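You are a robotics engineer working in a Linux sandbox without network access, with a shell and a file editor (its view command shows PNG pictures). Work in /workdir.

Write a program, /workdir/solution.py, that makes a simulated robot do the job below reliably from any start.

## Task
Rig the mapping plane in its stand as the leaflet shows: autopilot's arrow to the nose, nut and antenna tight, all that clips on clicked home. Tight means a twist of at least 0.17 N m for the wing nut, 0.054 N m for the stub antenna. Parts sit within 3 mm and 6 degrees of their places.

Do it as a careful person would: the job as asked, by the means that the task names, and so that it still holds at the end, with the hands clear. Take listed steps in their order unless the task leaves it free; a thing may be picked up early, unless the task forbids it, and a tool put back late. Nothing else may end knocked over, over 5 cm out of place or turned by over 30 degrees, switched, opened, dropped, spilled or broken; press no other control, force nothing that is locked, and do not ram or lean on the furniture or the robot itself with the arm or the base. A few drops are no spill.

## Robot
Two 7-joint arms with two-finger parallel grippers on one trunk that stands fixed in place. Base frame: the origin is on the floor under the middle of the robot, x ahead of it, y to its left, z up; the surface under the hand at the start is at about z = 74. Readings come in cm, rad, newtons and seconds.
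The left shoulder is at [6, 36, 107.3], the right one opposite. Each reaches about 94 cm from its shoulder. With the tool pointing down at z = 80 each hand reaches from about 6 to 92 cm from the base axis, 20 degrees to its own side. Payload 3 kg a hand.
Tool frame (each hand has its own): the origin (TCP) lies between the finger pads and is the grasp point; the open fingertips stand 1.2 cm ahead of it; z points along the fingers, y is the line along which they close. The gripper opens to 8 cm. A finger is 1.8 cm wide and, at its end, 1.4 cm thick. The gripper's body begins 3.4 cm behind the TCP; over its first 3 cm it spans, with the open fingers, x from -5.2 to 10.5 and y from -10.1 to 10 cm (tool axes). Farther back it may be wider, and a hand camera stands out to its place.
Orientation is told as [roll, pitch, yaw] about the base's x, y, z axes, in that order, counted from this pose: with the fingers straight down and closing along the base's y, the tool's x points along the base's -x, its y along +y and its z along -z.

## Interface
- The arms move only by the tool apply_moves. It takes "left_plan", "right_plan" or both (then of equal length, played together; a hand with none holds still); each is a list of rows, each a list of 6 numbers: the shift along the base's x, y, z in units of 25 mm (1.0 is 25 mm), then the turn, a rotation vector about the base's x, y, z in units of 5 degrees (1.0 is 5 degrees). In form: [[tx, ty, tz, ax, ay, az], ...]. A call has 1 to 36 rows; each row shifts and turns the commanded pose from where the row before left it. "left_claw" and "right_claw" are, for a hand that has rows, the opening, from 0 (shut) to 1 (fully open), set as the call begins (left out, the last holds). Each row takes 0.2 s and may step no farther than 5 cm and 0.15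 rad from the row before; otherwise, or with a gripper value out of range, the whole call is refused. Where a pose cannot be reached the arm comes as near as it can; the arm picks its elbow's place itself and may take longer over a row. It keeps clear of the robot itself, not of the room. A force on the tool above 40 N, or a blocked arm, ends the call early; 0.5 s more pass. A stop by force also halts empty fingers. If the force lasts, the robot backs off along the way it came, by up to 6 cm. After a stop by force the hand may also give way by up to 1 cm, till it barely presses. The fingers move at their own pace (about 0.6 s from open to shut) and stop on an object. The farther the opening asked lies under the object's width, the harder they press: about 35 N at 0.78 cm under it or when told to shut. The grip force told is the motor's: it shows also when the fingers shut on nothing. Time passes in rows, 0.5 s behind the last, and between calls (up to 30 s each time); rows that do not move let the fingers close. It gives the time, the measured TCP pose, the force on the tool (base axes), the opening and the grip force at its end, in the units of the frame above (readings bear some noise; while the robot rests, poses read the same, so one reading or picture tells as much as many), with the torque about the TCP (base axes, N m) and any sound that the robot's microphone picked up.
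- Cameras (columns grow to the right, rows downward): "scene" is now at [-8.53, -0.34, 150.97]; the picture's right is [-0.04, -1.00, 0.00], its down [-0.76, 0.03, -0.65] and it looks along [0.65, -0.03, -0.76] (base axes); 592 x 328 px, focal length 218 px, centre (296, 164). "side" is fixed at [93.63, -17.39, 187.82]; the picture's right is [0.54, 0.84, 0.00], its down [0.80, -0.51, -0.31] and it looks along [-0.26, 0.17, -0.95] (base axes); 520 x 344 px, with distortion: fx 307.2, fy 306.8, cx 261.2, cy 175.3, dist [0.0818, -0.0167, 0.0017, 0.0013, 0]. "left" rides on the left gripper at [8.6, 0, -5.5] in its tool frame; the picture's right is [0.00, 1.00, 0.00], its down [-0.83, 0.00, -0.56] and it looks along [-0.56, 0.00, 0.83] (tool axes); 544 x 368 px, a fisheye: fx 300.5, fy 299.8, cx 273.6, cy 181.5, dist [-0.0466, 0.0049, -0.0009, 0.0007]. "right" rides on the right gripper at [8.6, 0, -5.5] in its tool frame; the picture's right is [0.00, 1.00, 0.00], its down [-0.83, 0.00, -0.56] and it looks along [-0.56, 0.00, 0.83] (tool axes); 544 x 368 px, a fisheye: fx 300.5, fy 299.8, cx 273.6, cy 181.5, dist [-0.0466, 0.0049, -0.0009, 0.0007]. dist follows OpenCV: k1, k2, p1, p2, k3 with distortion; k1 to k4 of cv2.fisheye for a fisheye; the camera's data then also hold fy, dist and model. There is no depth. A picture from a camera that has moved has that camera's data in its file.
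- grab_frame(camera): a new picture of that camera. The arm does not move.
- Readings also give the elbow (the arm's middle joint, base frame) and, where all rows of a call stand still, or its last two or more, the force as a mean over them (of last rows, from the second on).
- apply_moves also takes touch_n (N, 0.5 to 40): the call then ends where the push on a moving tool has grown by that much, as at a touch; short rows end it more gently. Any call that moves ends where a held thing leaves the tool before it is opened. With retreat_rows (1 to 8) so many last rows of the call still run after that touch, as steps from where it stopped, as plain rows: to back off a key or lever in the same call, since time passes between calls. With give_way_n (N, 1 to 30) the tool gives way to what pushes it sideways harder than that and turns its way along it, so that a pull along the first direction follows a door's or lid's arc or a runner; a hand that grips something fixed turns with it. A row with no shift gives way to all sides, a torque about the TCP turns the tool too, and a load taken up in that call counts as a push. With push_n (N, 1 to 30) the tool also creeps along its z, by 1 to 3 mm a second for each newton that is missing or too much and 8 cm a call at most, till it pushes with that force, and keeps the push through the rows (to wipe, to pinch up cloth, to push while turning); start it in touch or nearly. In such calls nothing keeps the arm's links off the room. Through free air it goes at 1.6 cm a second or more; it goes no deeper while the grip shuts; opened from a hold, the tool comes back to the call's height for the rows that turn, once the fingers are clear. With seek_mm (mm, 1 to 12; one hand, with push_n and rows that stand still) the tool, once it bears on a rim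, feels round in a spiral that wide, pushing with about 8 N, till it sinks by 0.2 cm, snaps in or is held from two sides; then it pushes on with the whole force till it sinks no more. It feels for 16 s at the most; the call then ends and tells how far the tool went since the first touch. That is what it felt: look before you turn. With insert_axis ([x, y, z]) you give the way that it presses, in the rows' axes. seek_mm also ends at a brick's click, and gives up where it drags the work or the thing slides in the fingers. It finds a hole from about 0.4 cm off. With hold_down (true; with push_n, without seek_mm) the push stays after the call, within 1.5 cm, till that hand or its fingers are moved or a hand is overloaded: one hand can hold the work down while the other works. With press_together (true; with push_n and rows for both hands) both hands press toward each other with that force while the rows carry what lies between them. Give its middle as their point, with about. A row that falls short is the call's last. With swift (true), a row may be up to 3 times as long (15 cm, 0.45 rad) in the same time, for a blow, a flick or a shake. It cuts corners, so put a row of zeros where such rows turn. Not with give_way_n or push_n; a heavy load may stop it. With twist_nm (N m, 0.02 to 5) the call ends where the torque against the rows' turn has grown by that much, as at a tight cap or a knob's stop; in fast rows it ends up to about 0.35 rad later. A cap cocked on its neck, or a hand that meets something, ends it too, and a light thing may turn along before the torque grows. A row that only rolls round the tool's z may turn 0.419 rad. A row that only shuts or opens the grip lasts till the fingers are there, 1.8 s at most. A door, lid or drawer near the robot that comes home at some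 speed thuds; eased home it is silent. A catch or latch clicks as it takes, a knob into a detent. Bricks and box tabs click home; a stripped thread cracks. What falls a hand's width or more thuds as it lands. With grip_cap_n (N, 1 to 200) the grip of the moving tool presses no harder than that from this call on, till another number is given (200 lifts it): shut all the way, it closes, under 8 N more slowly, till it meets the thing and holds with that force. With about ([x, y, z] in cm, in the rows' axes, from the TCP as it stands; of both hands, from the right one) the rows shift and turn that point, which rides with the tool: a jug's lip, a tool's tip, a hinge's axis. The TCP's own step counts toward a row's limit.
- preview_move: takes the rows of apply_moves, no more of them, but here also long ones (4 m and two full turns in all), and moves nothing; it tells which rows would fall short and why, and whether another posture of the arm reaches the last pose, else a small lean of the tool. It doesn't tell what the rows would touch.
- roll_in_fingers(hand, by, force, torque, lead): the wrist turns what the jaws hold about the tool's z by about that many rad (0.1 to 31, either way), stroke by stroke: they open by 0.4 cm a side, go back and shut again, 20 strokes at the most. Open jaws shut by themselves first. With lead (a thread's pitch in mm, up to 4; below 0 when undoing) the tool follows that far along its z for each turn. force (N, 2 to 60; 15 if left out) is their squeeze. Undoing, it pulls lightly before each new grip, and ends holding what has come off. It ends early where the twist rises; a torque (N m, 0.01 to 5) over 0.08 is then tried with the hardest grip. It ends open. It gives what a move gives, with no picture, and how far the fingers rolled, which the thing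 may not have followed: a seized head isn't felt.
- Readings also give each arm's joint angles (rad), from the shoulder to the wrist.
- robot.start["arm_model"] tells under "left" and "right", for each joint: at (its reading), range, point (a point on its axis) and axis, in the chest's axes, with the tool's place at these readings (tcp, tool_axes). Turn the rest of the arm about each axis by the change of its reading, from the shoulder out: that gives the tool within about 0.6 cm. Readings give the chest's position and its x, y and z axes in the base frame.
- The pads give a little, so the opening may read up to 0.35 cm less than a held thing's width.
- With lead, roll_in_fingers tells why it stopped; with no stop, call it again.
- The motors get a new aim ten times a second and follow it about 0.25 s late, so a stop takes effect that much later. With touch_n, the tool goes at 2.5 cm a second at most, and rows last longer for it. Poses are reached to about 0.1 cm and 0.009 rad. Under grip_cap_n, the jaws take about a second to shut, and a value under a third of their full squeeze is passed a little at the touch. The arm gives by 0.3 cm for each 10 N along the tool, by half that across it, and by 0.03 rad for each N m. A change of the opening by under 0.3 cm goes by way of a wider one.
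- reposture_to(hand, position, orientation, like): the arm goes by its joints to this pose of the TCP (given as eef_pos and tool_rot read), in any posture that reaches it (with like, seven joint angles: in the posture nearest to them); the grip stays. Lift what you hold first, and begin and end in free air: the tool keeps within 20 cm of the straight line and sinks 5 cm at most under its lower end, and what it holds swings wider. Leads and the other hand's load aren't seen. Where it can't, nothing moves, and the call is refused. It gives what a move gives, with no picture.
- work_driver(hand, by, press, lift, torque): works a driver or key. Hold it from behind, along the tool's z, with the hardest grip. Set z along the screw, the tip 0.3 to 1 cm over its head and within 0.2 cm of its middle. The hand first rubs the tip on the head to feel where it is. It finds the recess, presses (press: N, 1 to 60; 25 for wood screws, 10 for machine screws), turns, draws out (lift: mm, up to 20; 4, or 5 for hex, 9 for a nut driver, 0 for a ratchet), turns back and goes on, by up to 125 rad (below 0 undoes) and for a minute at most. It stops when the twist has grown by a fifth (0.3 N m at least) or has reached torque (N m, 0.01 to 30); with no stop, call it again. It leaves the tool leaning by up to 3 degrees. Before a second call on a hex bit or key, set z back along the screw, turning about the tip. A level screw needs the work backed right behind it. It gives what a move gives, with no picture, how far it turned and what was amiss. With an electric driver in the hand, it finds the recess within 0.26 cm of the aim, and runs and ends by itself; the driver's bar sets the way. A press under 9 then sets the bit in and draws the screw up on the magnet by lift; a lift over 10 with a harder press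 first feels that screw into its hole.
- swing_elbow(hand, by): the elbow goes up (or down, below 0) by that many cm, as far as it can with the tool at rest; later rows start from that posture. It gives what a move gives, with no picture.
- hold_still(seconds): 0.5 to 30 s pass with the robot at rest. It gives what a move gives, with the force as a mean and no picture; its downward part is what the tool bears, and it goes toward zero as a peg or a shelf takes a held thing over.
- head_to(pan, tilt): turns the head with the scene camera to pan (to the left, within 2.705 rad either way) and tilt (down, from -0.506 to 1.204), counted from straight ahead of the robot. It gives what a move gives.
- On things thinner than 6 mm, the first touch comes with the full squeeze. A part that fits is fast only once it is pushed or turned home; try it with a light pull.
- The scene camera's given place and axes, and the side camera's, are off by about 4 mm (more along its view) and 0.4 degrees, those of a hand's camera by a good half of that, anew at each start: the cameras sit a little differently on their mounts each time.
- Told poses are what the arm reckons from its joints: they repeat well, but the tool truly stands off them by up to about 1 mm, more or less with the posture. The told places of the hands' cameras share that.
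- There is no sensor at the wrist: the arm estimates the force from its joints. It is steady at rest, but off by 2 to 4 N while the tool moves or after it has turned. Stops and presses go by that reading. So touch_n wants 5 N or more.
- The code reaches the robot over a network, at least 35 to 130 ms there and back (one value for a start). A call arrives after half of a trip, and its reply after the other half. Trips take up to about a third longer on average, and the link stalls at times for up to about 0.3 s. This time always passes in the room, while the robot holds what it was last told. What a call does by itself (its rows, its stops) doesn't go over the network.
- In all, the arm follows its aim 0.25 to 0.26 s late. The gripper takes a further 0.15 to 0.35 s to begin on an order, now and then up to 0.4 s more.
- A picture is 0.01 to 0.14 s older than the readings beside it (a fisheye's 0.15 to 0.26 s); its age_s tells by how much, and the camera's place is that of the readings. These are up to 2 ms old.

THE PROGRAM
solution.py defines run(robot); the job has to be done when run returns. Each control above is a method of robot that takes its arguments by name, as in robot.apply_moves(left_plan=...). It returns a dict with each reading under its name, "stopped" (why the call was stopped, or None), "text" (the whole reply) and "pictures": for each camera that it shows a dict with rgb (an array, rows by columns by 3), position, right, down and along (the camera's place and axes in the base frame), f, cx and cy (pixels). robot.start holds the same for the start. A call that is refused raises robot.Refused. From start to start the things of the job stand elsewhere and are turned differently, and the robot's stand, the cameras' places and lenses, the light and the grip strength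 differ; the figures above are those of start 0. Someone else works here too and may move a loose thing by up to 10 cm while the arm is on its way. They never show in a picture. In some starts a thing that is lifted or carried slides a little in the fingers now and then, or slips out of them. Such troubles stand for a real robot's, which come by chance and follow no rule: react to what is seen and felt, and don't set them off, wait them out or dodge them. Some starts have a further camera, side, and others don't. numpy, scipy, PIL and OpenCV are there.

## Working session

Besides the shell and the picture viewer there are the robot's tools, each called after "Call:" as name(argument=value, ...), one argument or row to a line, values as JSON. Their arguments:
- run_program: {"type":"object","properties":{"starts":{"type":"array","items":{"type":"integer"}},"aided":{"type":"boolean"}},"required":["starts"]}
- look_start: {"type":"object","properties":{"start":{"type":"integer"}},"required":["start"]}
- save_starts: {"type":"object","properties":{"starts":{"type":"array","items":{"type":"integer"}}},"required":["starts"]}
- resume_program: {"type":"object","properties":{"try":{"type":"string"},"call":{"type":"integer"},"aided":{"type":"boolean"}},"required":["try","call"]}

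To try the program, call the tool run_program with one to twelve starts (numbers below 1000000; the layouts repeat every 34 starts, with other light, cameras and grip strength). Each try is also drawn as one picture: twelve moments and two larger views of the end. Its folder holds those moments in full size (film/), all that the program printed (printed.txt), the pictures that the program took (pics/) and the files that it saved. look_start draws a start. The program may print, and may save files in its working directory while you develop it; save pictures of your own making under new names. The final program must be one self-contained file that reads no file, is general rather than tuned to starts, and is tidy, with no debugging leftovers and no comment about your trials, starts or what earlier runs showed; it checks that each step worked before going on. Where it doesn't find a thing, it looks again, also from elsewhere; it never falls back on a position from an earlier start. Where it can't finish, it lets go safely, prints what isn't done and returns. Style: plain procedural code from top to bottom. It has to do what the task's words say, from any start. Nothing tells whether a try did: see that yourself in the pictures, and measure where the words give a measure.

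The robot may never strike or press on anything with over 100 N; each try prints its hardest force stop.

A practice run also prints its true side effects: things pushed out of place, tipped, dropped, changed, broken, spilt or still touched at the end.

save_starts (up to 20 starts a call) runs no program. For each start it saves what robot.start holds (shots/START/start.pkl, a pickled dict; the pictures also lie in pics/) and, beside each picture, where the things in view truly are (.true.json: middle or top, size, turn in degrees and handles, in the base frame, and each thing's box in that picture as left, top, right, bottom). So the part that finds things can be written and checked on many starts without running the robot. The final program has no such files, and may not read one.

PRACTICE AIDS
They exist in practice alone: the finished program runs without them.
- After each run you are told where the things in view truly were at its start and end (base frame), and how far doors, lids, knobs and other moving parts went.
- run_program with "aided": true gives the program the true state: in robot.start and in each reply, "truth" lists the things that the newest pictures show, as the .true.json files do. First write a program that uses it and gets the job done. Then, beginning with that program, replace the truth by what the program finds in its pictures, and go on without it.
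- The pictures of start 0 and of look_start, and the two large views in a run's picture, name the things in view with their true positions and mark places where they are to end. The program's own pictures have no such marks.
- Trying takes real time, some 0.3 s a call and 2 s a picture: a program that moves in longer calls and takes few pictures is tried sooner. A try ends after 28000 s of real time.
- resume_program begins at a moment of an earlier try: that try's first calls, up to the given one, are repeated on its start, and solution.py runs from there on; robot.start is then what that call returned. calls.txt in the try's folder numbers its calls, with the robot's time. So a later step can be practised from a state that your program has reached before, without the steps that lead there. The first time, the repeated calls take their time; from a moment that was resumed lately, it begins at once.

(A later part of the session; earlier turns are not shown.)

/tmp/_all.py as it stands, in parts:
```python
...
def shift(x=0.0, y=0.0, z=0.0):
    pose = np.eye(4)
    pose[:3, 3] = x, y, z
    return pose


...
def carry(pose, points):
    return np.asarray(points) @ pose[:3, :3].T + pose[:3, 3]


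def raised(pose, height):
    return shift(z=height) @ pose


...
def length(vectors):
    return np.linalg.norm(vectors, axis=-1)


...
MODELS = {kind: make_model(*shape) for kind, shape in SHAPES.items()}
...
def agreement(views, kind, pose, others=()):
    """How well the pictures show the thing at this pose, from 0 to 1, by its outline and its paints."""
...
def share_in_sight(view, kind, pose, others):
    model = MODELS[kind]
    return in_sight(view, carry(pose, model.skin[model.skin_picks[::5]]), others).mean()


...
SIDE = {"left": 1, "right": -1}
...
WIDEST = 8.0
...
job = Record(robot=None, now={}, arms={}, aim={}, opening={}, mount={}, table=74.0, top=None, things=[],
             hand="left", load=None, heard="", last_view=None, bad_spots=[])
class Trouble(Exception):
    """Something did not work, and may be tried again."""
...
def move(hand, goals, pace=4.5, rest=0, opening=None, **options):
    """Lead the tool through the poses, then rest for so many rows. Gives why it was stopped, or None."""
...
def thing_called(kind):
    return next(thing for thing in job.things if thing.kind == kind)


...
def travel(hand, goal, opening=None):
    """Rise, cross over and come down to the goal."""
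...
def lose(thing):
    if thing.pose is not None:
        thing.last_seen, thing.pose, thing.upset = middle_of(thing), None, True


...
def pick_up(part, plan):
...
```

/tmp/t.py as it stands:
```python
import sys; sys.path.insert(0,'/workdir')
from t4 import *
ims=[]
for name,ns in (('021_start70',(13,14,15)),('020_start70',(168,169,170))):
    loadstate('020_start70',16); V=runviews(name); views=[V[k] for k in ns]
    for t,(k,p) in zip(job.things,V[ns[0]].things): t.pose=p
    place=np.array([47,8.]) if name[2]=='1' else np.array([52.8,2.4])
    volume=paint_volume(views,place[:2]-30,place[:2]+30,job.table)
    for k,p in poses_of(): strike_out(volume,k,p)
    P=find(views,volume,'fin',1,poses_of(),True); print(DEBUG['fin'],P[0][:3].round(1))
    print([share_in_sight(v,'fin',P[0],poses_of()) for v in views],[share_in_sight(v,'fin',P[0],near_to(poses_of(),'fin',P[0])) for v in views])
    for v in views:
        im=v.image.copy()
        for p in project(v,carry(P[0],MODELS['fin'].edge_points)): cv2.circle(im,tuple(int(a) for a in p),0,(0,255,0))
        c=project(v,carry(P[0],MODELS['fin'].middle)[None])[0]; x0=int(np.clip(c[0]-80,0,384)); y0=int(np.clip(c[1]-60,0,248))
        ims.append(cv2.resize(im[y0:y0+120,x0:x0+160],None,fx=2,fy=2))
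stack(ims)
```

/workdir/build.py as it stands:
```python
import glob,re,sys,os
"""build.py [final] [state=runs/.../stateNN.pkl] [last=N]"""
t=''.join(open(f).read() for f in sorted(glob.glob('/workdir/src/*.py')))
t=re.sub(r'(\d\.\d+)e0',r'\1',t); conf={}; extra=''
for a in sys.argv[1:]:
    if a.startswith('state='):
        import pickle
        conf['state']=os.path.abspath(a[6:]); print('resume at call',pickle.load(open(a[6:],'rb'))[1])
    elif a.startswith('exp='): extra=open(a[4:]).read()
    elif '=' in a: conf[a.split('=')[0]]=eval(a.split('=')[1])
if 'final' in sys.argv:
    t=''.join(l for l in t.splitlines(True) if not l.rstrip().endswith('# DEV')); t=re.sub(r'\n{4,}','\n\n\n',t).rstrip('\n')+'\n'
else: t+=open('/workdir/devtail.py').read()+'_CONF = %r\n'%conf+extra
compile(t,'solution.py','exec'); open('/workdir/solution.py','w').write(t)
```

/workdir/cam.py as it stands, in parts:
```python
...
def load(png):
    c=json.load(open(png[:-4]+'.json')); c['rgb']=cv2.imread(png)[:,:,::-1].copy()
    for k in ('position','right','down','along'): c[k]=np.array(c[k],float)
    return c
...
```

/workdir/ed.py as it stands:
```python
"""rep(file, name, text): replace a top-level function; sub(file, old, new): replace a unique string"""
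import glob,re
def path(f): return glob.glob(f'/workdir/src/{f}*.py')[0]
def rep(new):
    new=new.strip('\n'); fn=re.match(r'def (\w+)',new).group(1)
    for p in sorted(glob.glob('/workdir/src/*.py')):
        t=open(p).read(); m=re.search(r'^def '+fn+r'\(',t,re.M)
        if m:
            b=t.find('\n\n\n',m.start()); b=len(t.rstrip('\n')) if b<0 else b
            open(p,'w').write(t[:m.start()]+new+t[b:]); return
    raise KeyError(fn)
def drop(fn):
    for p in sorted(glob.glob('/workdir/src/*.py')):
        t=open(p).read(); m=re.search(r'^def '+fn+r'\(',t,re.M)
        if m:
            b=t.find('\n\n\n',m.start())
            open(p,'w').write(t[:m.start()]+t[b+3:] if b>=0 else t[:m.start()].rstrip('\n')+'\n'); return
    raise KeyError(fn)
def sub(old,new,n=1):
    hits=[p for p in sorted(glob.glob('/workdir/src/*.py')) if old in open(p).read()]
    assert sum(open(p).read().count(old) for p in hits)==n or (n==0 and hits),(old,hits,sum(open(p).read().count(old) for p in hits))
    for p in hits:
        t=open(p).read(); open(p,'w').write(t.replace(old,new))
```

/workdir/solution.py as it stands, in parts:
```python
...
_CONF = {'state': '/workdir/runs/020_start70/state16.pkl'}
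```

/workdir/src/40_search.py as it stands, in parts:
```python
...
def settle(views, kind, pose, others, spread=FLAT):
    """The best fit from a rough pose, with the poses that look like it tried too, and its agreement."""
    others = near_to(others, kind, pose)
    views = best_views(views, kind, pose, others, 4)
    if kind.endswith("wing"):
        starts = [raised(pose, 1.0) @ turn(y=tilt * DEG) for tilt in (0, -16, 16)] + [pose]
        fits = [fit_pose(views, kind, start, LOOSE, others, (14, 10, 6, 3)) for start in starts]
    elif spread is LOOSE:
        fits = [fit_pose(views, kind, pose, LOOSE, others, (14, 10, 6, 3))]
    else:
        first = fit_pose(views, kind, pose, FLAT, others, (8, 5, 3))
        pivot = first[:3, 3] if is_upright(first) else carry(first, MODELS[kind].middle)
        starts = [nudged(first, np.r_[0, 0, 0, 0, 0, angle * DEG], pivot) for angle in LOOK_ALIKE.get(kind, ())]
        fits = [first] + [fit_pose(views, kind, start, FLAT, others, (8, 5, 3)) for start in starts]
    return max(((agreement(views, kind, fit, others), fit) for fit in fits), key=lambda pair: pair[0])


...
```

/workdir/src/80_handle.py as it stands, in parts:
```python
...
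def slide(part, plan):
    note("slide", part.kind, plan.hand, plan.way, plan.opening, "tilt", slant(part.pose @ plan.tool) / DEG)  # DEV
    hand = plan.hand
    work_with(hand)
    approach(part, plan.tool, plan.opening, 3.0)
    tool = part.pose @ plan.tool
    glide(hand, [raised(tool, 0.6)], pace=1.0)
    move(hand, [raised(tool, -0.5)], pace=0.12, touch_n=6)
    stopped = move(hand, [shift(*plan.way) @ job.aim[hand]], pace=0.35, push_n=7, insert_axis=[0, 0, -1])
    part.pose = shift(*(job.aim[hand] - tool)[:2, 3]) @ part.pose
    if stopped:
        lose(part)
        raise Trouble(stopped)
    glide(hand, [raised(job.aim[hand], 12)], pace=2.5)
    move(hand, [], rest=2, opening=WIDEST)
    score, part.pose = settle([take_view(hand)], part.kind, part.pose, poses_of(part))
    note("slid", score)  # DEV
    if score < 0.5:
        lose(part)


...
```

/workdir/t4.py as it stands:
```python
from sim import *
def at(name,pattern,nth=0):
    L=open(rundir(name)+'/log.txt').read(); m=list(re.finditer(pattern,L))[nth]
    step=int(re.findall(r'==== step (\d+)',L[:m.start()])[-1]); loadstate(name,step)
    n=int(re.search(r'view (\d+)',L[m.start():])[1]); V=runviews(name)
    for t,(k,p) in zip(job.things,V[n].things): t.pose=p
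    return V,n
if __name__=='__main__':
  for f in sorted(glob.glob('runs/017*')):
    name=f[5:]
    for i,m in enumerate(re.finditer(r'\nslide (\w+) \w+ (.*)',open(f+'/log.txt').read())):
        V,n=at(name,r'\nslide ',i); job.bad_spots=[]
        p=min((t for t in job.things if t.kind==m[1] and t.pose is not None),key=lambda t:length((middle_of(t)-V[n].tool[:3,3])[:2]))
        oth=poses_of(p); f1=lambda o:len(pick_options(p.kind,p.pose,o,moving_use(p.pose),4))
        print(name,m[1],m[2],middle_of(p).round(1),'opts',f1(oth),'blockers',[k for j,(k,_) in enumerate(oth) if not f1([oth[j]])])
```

View /workdir/v/a.png

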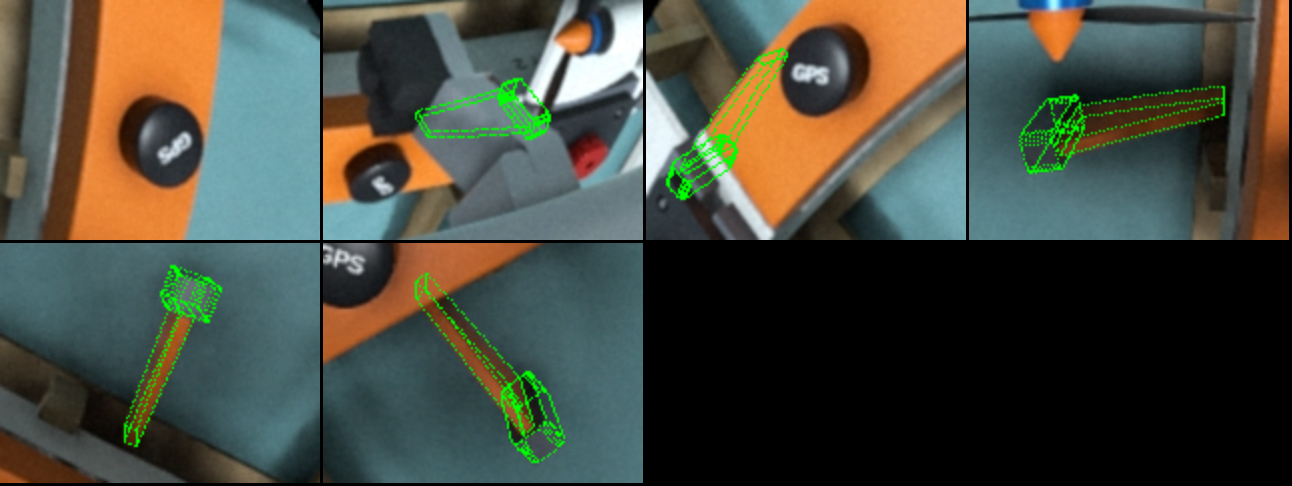

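```bash
cd /workdir && python - <<'E'
from ed import *
sub('''    return max(((agreement(views, kind, fit, others), fit) for fit in fits), key=lambda pair: pair[0])
''','''    shares = [max((share_in_sight(view, kind, fit, others) for view in views), default=0) for fit in fits]
    scores = [agreement(views, kind, fit, others) * min(share / 0.3, 1) for fit, share in zip(fits, shares)]
    return max(scores), fits[np.argmax(scores)]
''')
sub('''    stopped = move(hand, [shift(*plan.way) @ job.aim[hand]], pace=0.35, push_n=7, insert_axis=[0, 0, -1])
    part.pose = shift(*(job.aim[hand] - tool)[:2, 3]) @ part.pose
    if stopped:
        lose(part)
        raise Trouble(stopped)
''','''    top, pose = job.aim[hand][2, 3], part.pose
    for share in np.linspace(0, 1, int(length(plan.way) / 2) + 2)[1:]:
        goal = raised(shift(*share * plan.way) @ tool, (job.aim[hand] - tool)[2, 3])
        stopped = move(hand, [goal], pace=0.35, push_n=7, insert_axis=[0, 0, -1])
        part.pose = shift(*(job.aim[hand] - tool)[:2, 3]) @ pose
        if stopped or job.aim[hand][2, 3] < top - 0.7:
            lose(part)
            raise Trouble(stopped or f"the finger slipped off the {part.kind}")
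''')
E
python /tmp/t.py; grep -h -A12 "^slide" runs/01[3467]*/log.txt runs/02*/log.txt | grep -E "^slid|push_n|touch_n=6" | cut -c1-90 | paste - - - - | awk '{$1=$1};1' | sed -E 's/#[0-9]+ [0-9]+s [lr] [0-9]+//g; s/ w [0-9.]+ G[0-9]+//g; s/\| row [0-9]+ \((left|right)\): touch//' | cut -c1-190 | tail -40
```

```text
[0.82, 0.1, 0.0] [[ 0.  -0.1 -1.  51.2]
 [-1.  -0.  -0.   8. ]
 [ 0.   1.  -0.1 75.1]]
[np.float64(1.0), np.float64(1.0), np.float64(1.0)] [np.float64(1.0), np.float64(1.0), np.float64(1.0)]
[0.6, 0.35, 0.14, 0.1, 0.1, 0.04, 0.02, 0.01, 0.0, 0.0, 0.0, 0.0, 0.0, 0.0] [[ 0.   1.   0.2 52.1]
 [-0.1  0.2 -1.   6.3]
 [-1.   0.   0.1 76.5]]
[np.float64(1.0), np.float64(1.0), np.float64(0.9285714285714286)] [np.float64(1.0), np.float64(1.0), np.float64(0.9285714285714286)]
 push_n=7 [88.65 15.17 75.79] F [-0.7 -9.6 6.5] slide tailplane right [-4.60 -4.60 0.00] tilt 19.91  touch_n=6 [88.70 -20.68 76.45] F [-1.1 -1.3 0.7] | row 10 (rig  push_n=7 [84.25 -25.07 76
slide tailplane right [-6.50 0.00 0.00] tilt 16.00  touch_n=6 [89.75 -37.28 76.25] F [-0.1 -1.1 0.2] | row 8 (righ  push_n=7 [83.40 -37.27 76.24] F [1.0 -0.3 3.3] slide clamp right [2.49 -6.
 touch_n=6 [80.41 -8.18 76.53] F [0.4 -1.3 -1.6] | row 10 (righ  push_n=7 [82.85 -14.15 76.51] F [2.4 0.8 6.5] slide tailplane right [-8.31 3.44 0.00] tilt 16.00  touch_n=6 [89.78 -37.43 76.
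 push_n=7 [81.61 -34.13 76.23] F [1.6 -0.8 6.1] slide hatch right [-9.00 0.00 0.00] tilt 0.00 slide tailplane right [-6.01 2.49 0.00] tilt 26.97  touch_n=6 [88.92 -16.94 76.60] F [-0.8 -0.6 
 push_n=7 [83.00 -14.48 76.59] F [1.4 -2.2 6.3] slide clamp right [4.00 0.00 0.00] tilt 12.00 slide clamp right [-1.53 -3.70 0.00] tilt 26.97 slide tailplane right [-8.31 3.44 0.00] tilt 16.
 touch_n=6 [90.02 -37.45 76.19] F [1.2 -0.2 0.2] | row 9 (right  push_n=7 [81.78 -34.11 76.19] F [2.4 0.4 5.9] slide clamp right [-1.53 -3.70 0.00] tilt 26.97  touch_n=6 [87.37 -10.51 76.55]
 push_n=7 [85.83 -14.07 76.57] F [1.1 2.5 6.9] slide autopilot right [-9.00 0.00 0.00] tilt 8.00 slide autopilot right [-9.00 0.00 0.00] tilt 8.00  touch_n=6 [44.31 22.62 78.61] F [-0.1 0.0 
 push_n=7 [35.26 22.67 78.60] F [2.9 0.5 5.8] slide green wing left [-2.49 6.01 0.00] tilt 14.39  touch_n=6 [50.09 29.30 78.94] F [2.5 -0.7 0.9] | row 5 (left):  push_n=7 [47.64 35.49 77.86]
slide clamp left [-8.31 3.44 0.00] tilt 16.00  touch_n=6 [89.26 25.46 76.25] F [-2.2 1.0 1.3] | row 8 (left):  push_n=7 [81.01 28.80 76.26] F [2.2 -0.7 6.7] slide tailplane right [-0.00 -9.0
slide clamp right [-4.60 4.60 0.00] tilt 0.00  touch_n=6 [52.94 14.24 76.06] F [0.4 -1.3 0.3] | row 9 (right)  push_n=7 [48.51 18.86 76.06] F [3.5 -3.5 7.7] slide fin right [2.00 0.00 0.00] 
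 touch_n=6 [69.13 -41.90 76.36] F [-1.5 1.3 4.0]  push_n=7 [70.97 -41.88 76.29] F [-5.7 0.4 6.5] slide winglet right [-0.00 -4.00 0.00] tilt 0.00  touch_n=6 [72.88 -8.94 75.98] F [0.2 0.8 0.
 push_n=7 [72.88 -12.55 75.82] F [-2.4 4.7 6.1] slide winglet right [6.50 0.00 0.00] tilt 0.00  touch_n=6 [65.04 -9.67 76.11] F [0.9 -0.6 0.9] | row 10 (righ  push_n=7 [71.46 -9.67 76.10] F 
slide winglet right [-0.00 -4.00 0.00] tilt 0.00  touch_n=6 [73.97 -16.20 76.45] F [0.0 0.0 1.0] | row 9 (right)  push_n=7 [74.07 -19.93 76.40] F [0.1 4.9 7.9] slide winglet right [1.41 -1.4
 touch_n=6 [79.36 -50.52 75.97] F [0.1 0.3 0.7] | row 9 (right)  push_n=7 [80.86 -51.96 76.01] F [-0.7 2.6 7.1] slide fin right [3.44 -8.31 0.00] tilt 16.00  touch_n=6 [64.38 -29.83 77.11] F
 push_n=7 [66.23 -34.28 77.11] F [-0.7 -1.3 2.3] | row 16 (rig slide fin right [4.60 -4.60 0.00] tilt 0.00  touch_n=6 [67.85 -33.87 76.99] F [-0.9 1.5 0.4] | row 10 (rig  push_n=7 [72.32 -38
slide winglet right [-2.83 -2.83 0.00] tilt 0.00  touch_n=6 [76.80 -14.94 76.45] F [1.2 0.4 0.5] | row 10 (right  push_n=7 [74.05 -17.59 76.41] F [3.7 3.6 6.9] slide pod left [-6.01 2.49 0.0
 touch_n=6 [88.92 32.50 78.80] F [1.7 -0.5 -0.6] | row 10 (left  push_n=7 [83.04 34.88 78.58] F [3.1 -2.3 8.3] slide winglet right [2.49 -6.01 0.00] tilt 0.00  touch_n=6 [66.11 -11.53 76.44]
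 push_n=7 [68.55 -17.39 76.42] F [-0.7 2.3 7.9] slide winglet right [0.00 2.00 0.00] tilt 0.00  touch_n=6 [65.59 -14.17 75.93] F [0.2 1.0 1.4] | row 10 (right  push_n=7 [65.62 -12.30 75.88] 
slide winglet right [0.77 -1.85 0.00] tilt 0.00  touch_n=6 [67.26 -32.47 76.44] F [1.0 -1.9 0.6] | row 8 (righ  push_n=7 [68.08 -34.21 76.43] F [-0.3 1.0 7.6] slide winglet right [-1.53 3.70
 touch_n=6 [75.22 -9.88 76.46] F [1.0 -0.2 -0.7] | row 10 (righ  push_n=7 [73.82 -6.33 76.47] F [2.0 -2.2 6.6] slide fin left [-6.01 -2.49 0.00] tilt 0.00  touch_n=6 [51.15 -3.64 76.26] F [-
 push_n=7 [45.18 -6.12 75.95] F [4.1 1.4 6.7] slide antenna right [2.49 -6.01 0.00] tilt 0.00  touch_n=6 [73.84 2.37 76.61] F [-0.3 -0.4 -0.3] | row 7 (righ  push_n=7 [76.31 -3.72 75.27] F [
slide antenna right [-0.77 -1.85 0.00] tilt 0.00  touch_n=6 [74.82 -0.62 76.65] F [0.4 0.8 0.0] | row 7 (right)  push_n=7 [74.10 -2.27 76.73] F [2.4 4.2 6.0] slide winglet right [1.85 -0.77 
 touch_n=6 [40.20 -43.45 76.16] F [-0.7 -0.6 -0.4] | row 9 (rig  push_n=7 [40.92 -43.70 76.23] F [-1.1 0.4 0.0] | row 4 (right): slide fin right [-4.00 0.00 0.00] tilt 8.00  touch_n=6 [58.63
 push_n=7 [54.82 -42.80 76.16] F [5.0 0.6 7.1] slide fin right [-1.85 -0.77 0.00] tilt 8.00  touch_n=6 [55.61 -42.79 76.22] F [-0.6 -1.0 -0.4] | row 10 (r  push_n=7 [54.82 -43.01 76.11] F [-
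slide winglet right [2.00 0.00 0.00] tilt 0.00  touch_n=6 [68.60 -33.98 76.41] F [0.0 0.1 -0.3] | row 6 (right  push_n=7 [69.20 -34.01 76.41] F [0.6 0.9 -1.0] | row 4 (right): slide winglet 
 touch_n=6 [68.20 -33.80 76.03] F [1.3 0.3 1.7] | row 8 (right)  push_n=7 [70.14 -33.81 76.06] F [-1.5 0.0 4.8] slide tailplane right [-4.00 0.00 0.00] tilt 0.00  touch_n=6 [74.27 -21.75 76.
 push_n=7 [70.48 -21.75 76.03] F [2.4 -2.8 6.6] slide fin right [3.44 -8.31 0.00] tilt 0.00  touch_n=6 [81.66 -26.47 77.03] F [-0.5 0.3 0.3] | row 10 (righ  push_n=7 [82.12 -27.42 77.06] F [
slide fin right [-0.00 -9.00 0.00] tilt 16.00  touch_n=6 [80.64 -23.02 76.43] F [-1.5 0.6 0.1] | row 8 (right  push_n=7 [80.79 -32.04 76.56] F [0.0 3.2 7.4] slide fin right [0.77 -1.85 0.00]
 touch_n=6 [80.51 -29.82 76.30] F [0.2 0.1 -0.7] | row 9 (righ  push_n=7 [81.34 -31.31 76.35] F [-0.9 7.2 6.5] slide nut left [2.49 6.01 0.00] tilt 0.00  touch_n=6 [67.30 42.24 76.77] F [0.6
 push_n=7 [69.70 48.26 76.76] F [-0.9 -4.1 7.2] slide winglet right [4.60 -4.60 0.00] tilt 0.00  touch_n=6 [71.41 -24.63 76.41] F [-0.3 0.4 0.7] | row 6 (right  push_n=7 [74.21 -27.57 76.38]
slide fin right [-0.00 -6.50 0.00] tilt 32.11  touch_n=6 [72.81 -12.27 76.82] F [-0.3 -1.3 1.7]  push_n=7 [72.81 -18.42 75.88] F [-0.4 6.1 6.8] slide fin right [-0.00 -4.00 0.00] tilt 24.00
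 touch_n=6 [72.40 -14.24 76.52] F [0.4 0.8 -0.6] | row 10 (rig  push_n=7 [72.46 -17.71 76.50] F [-3.3 9.0 8.2] slide fin right [0.77 -1.85 0.00] tilt 8.00  touch_n=6 [72.20 -16.49 76.42] F [
 push_n=7 [72.96 -17.94 76.39] F [-3.3 4.4 7.2] slide hatch left [3.70 1.53 0.00] tilt 0.00  touch_n=6 [60.33 17.11 78.48] F [-0.7 -0.2 0.9] | row 7 (left):  push_n=7 [61.78 17.59 78.47] F [
slide tailplane right [-0.00 -9.00 0.00] tilt 0.00  touch_n=6 [79.99 -25.81 76.04] F [1.8 -1.1 -0.2] | row 9 (righ  push_n=7 [80.02 -34.77 76.03] F [1.4 2.4 5.4] slide clamp right [1.85 -0.7
 touch_n=6 [73.80 -14.27 76.03] F [-0.6 -0.4 0.7] | row 9 (righ  push_n=7 [75.77 -15.03 76.01] F [-1.7 3.1 7.2] slide tailplane right [-3.70 -1.53 0.00] tilt 19.91  touch_n=6 [88.66 -20.88 7
 push_n=7 [85.06 -22.31 76.43] F [2.7 1.7 7.3] slide clamp right [-8.31 3.44 0.00] tilt 0.00  touch_n=6 [52.81 12.59 76.01] F [0.9 0.7 0.2] | row 9 (right):  push_n=7 [44.72 15.92 76.00] F [
slide tailplane right [-6.50 0.00 0.00] tilt 16.00  touch_n=6 [89.78 -37.31 76.21] F [-0.4 1.6 1.5] | row 9 (right  push_n=7 [83.35 -37.22 76.22] F [2.2 2.1 7.0] slide tailplane right [-6.50
 touch_n=6 [81.60 -20.09 76.06] F [0.1 -2.9 1.6] | row 9 (right  push_n=7 [75.22 -20.08 76.03] F [3.9 -2.6 7.5] slide fin right [-4.97 12.01 0.00] 0.00 tilt 0.00  touch_n=6 [51.74 5.88 80.21
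 push_n=7 [47.16 17.24 75.26] F [1.2 -6.1 6.6]  push_n=7 [46.85 17.85 75.25] F [0.6 -6.2 6.8] slide fin left [1.53 3.70 0.00] 0.00 tilt 8.00  touch_n=6 [45.95 7.14 76.43] F [-0.2 -0.5 -0.5] 
 push_n=7 [46.49 8.47 76.48] F [0.7 -2.2 -1.7] | row 7 (left): slide fin right [-2.83 2.83 0.00] 0.00 tilt 0.00
```

```bash
cd /workdir && python - <<'E'
from ed import *
sub("move(hand, [raised(tool, -0.5)], pace=0.12, touch_n=6)","move(hand, [raised(tool, -1.2)], pace=0.12, touch_n=6)")
sub("job.aim[hand][2, 3] < top - 0.7:","job.aim[hand][2, 3] < top - 0.9:")
E
cat > exp6.py <<'E'
_CONF['steps']=[[5,6,9,13,15,16],[5,6,12,14,15,17],[5,6,7,8,10,17]][_START%3]
_wbs=would_be_shut_in
def would_be_shut_in(part, number): return part.step in _CONF['steps'] and _wbs(part,number)
_n={}; _put=put_in; _rng=np.random.default_rng(_START)
def put_in(step,part,plan):
    k=id(step); _n[k]=n=_n.get(k,0)+1
    if n>1 or step.kind.endswith(('wing','tailplane')): return _put(step,part,plan)
    pick_up(part,plan); h=job.hand; T=job.aim[h].copy(); F=thing_called('fuselage').pose
    T[:2,3]=F[:2,3]+[_rng.choice([-1,1,1])*_rng.uniform(8,11),SIDE[h]*_rng.uniform(8,17)]
    low=carry(T@job.load.held,MODELS[step.kind].corners)[:,2].min()
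    T=raised(T,job.table+12.5-low); travel(h,T); move(h,[],rest=4,opening=WIDEST); move(h,[],rest=4,opening=0)
    raise Trouble('test drop: slipped out')
E
python build.py exp=exp6.py
```

```text
(no output)
```

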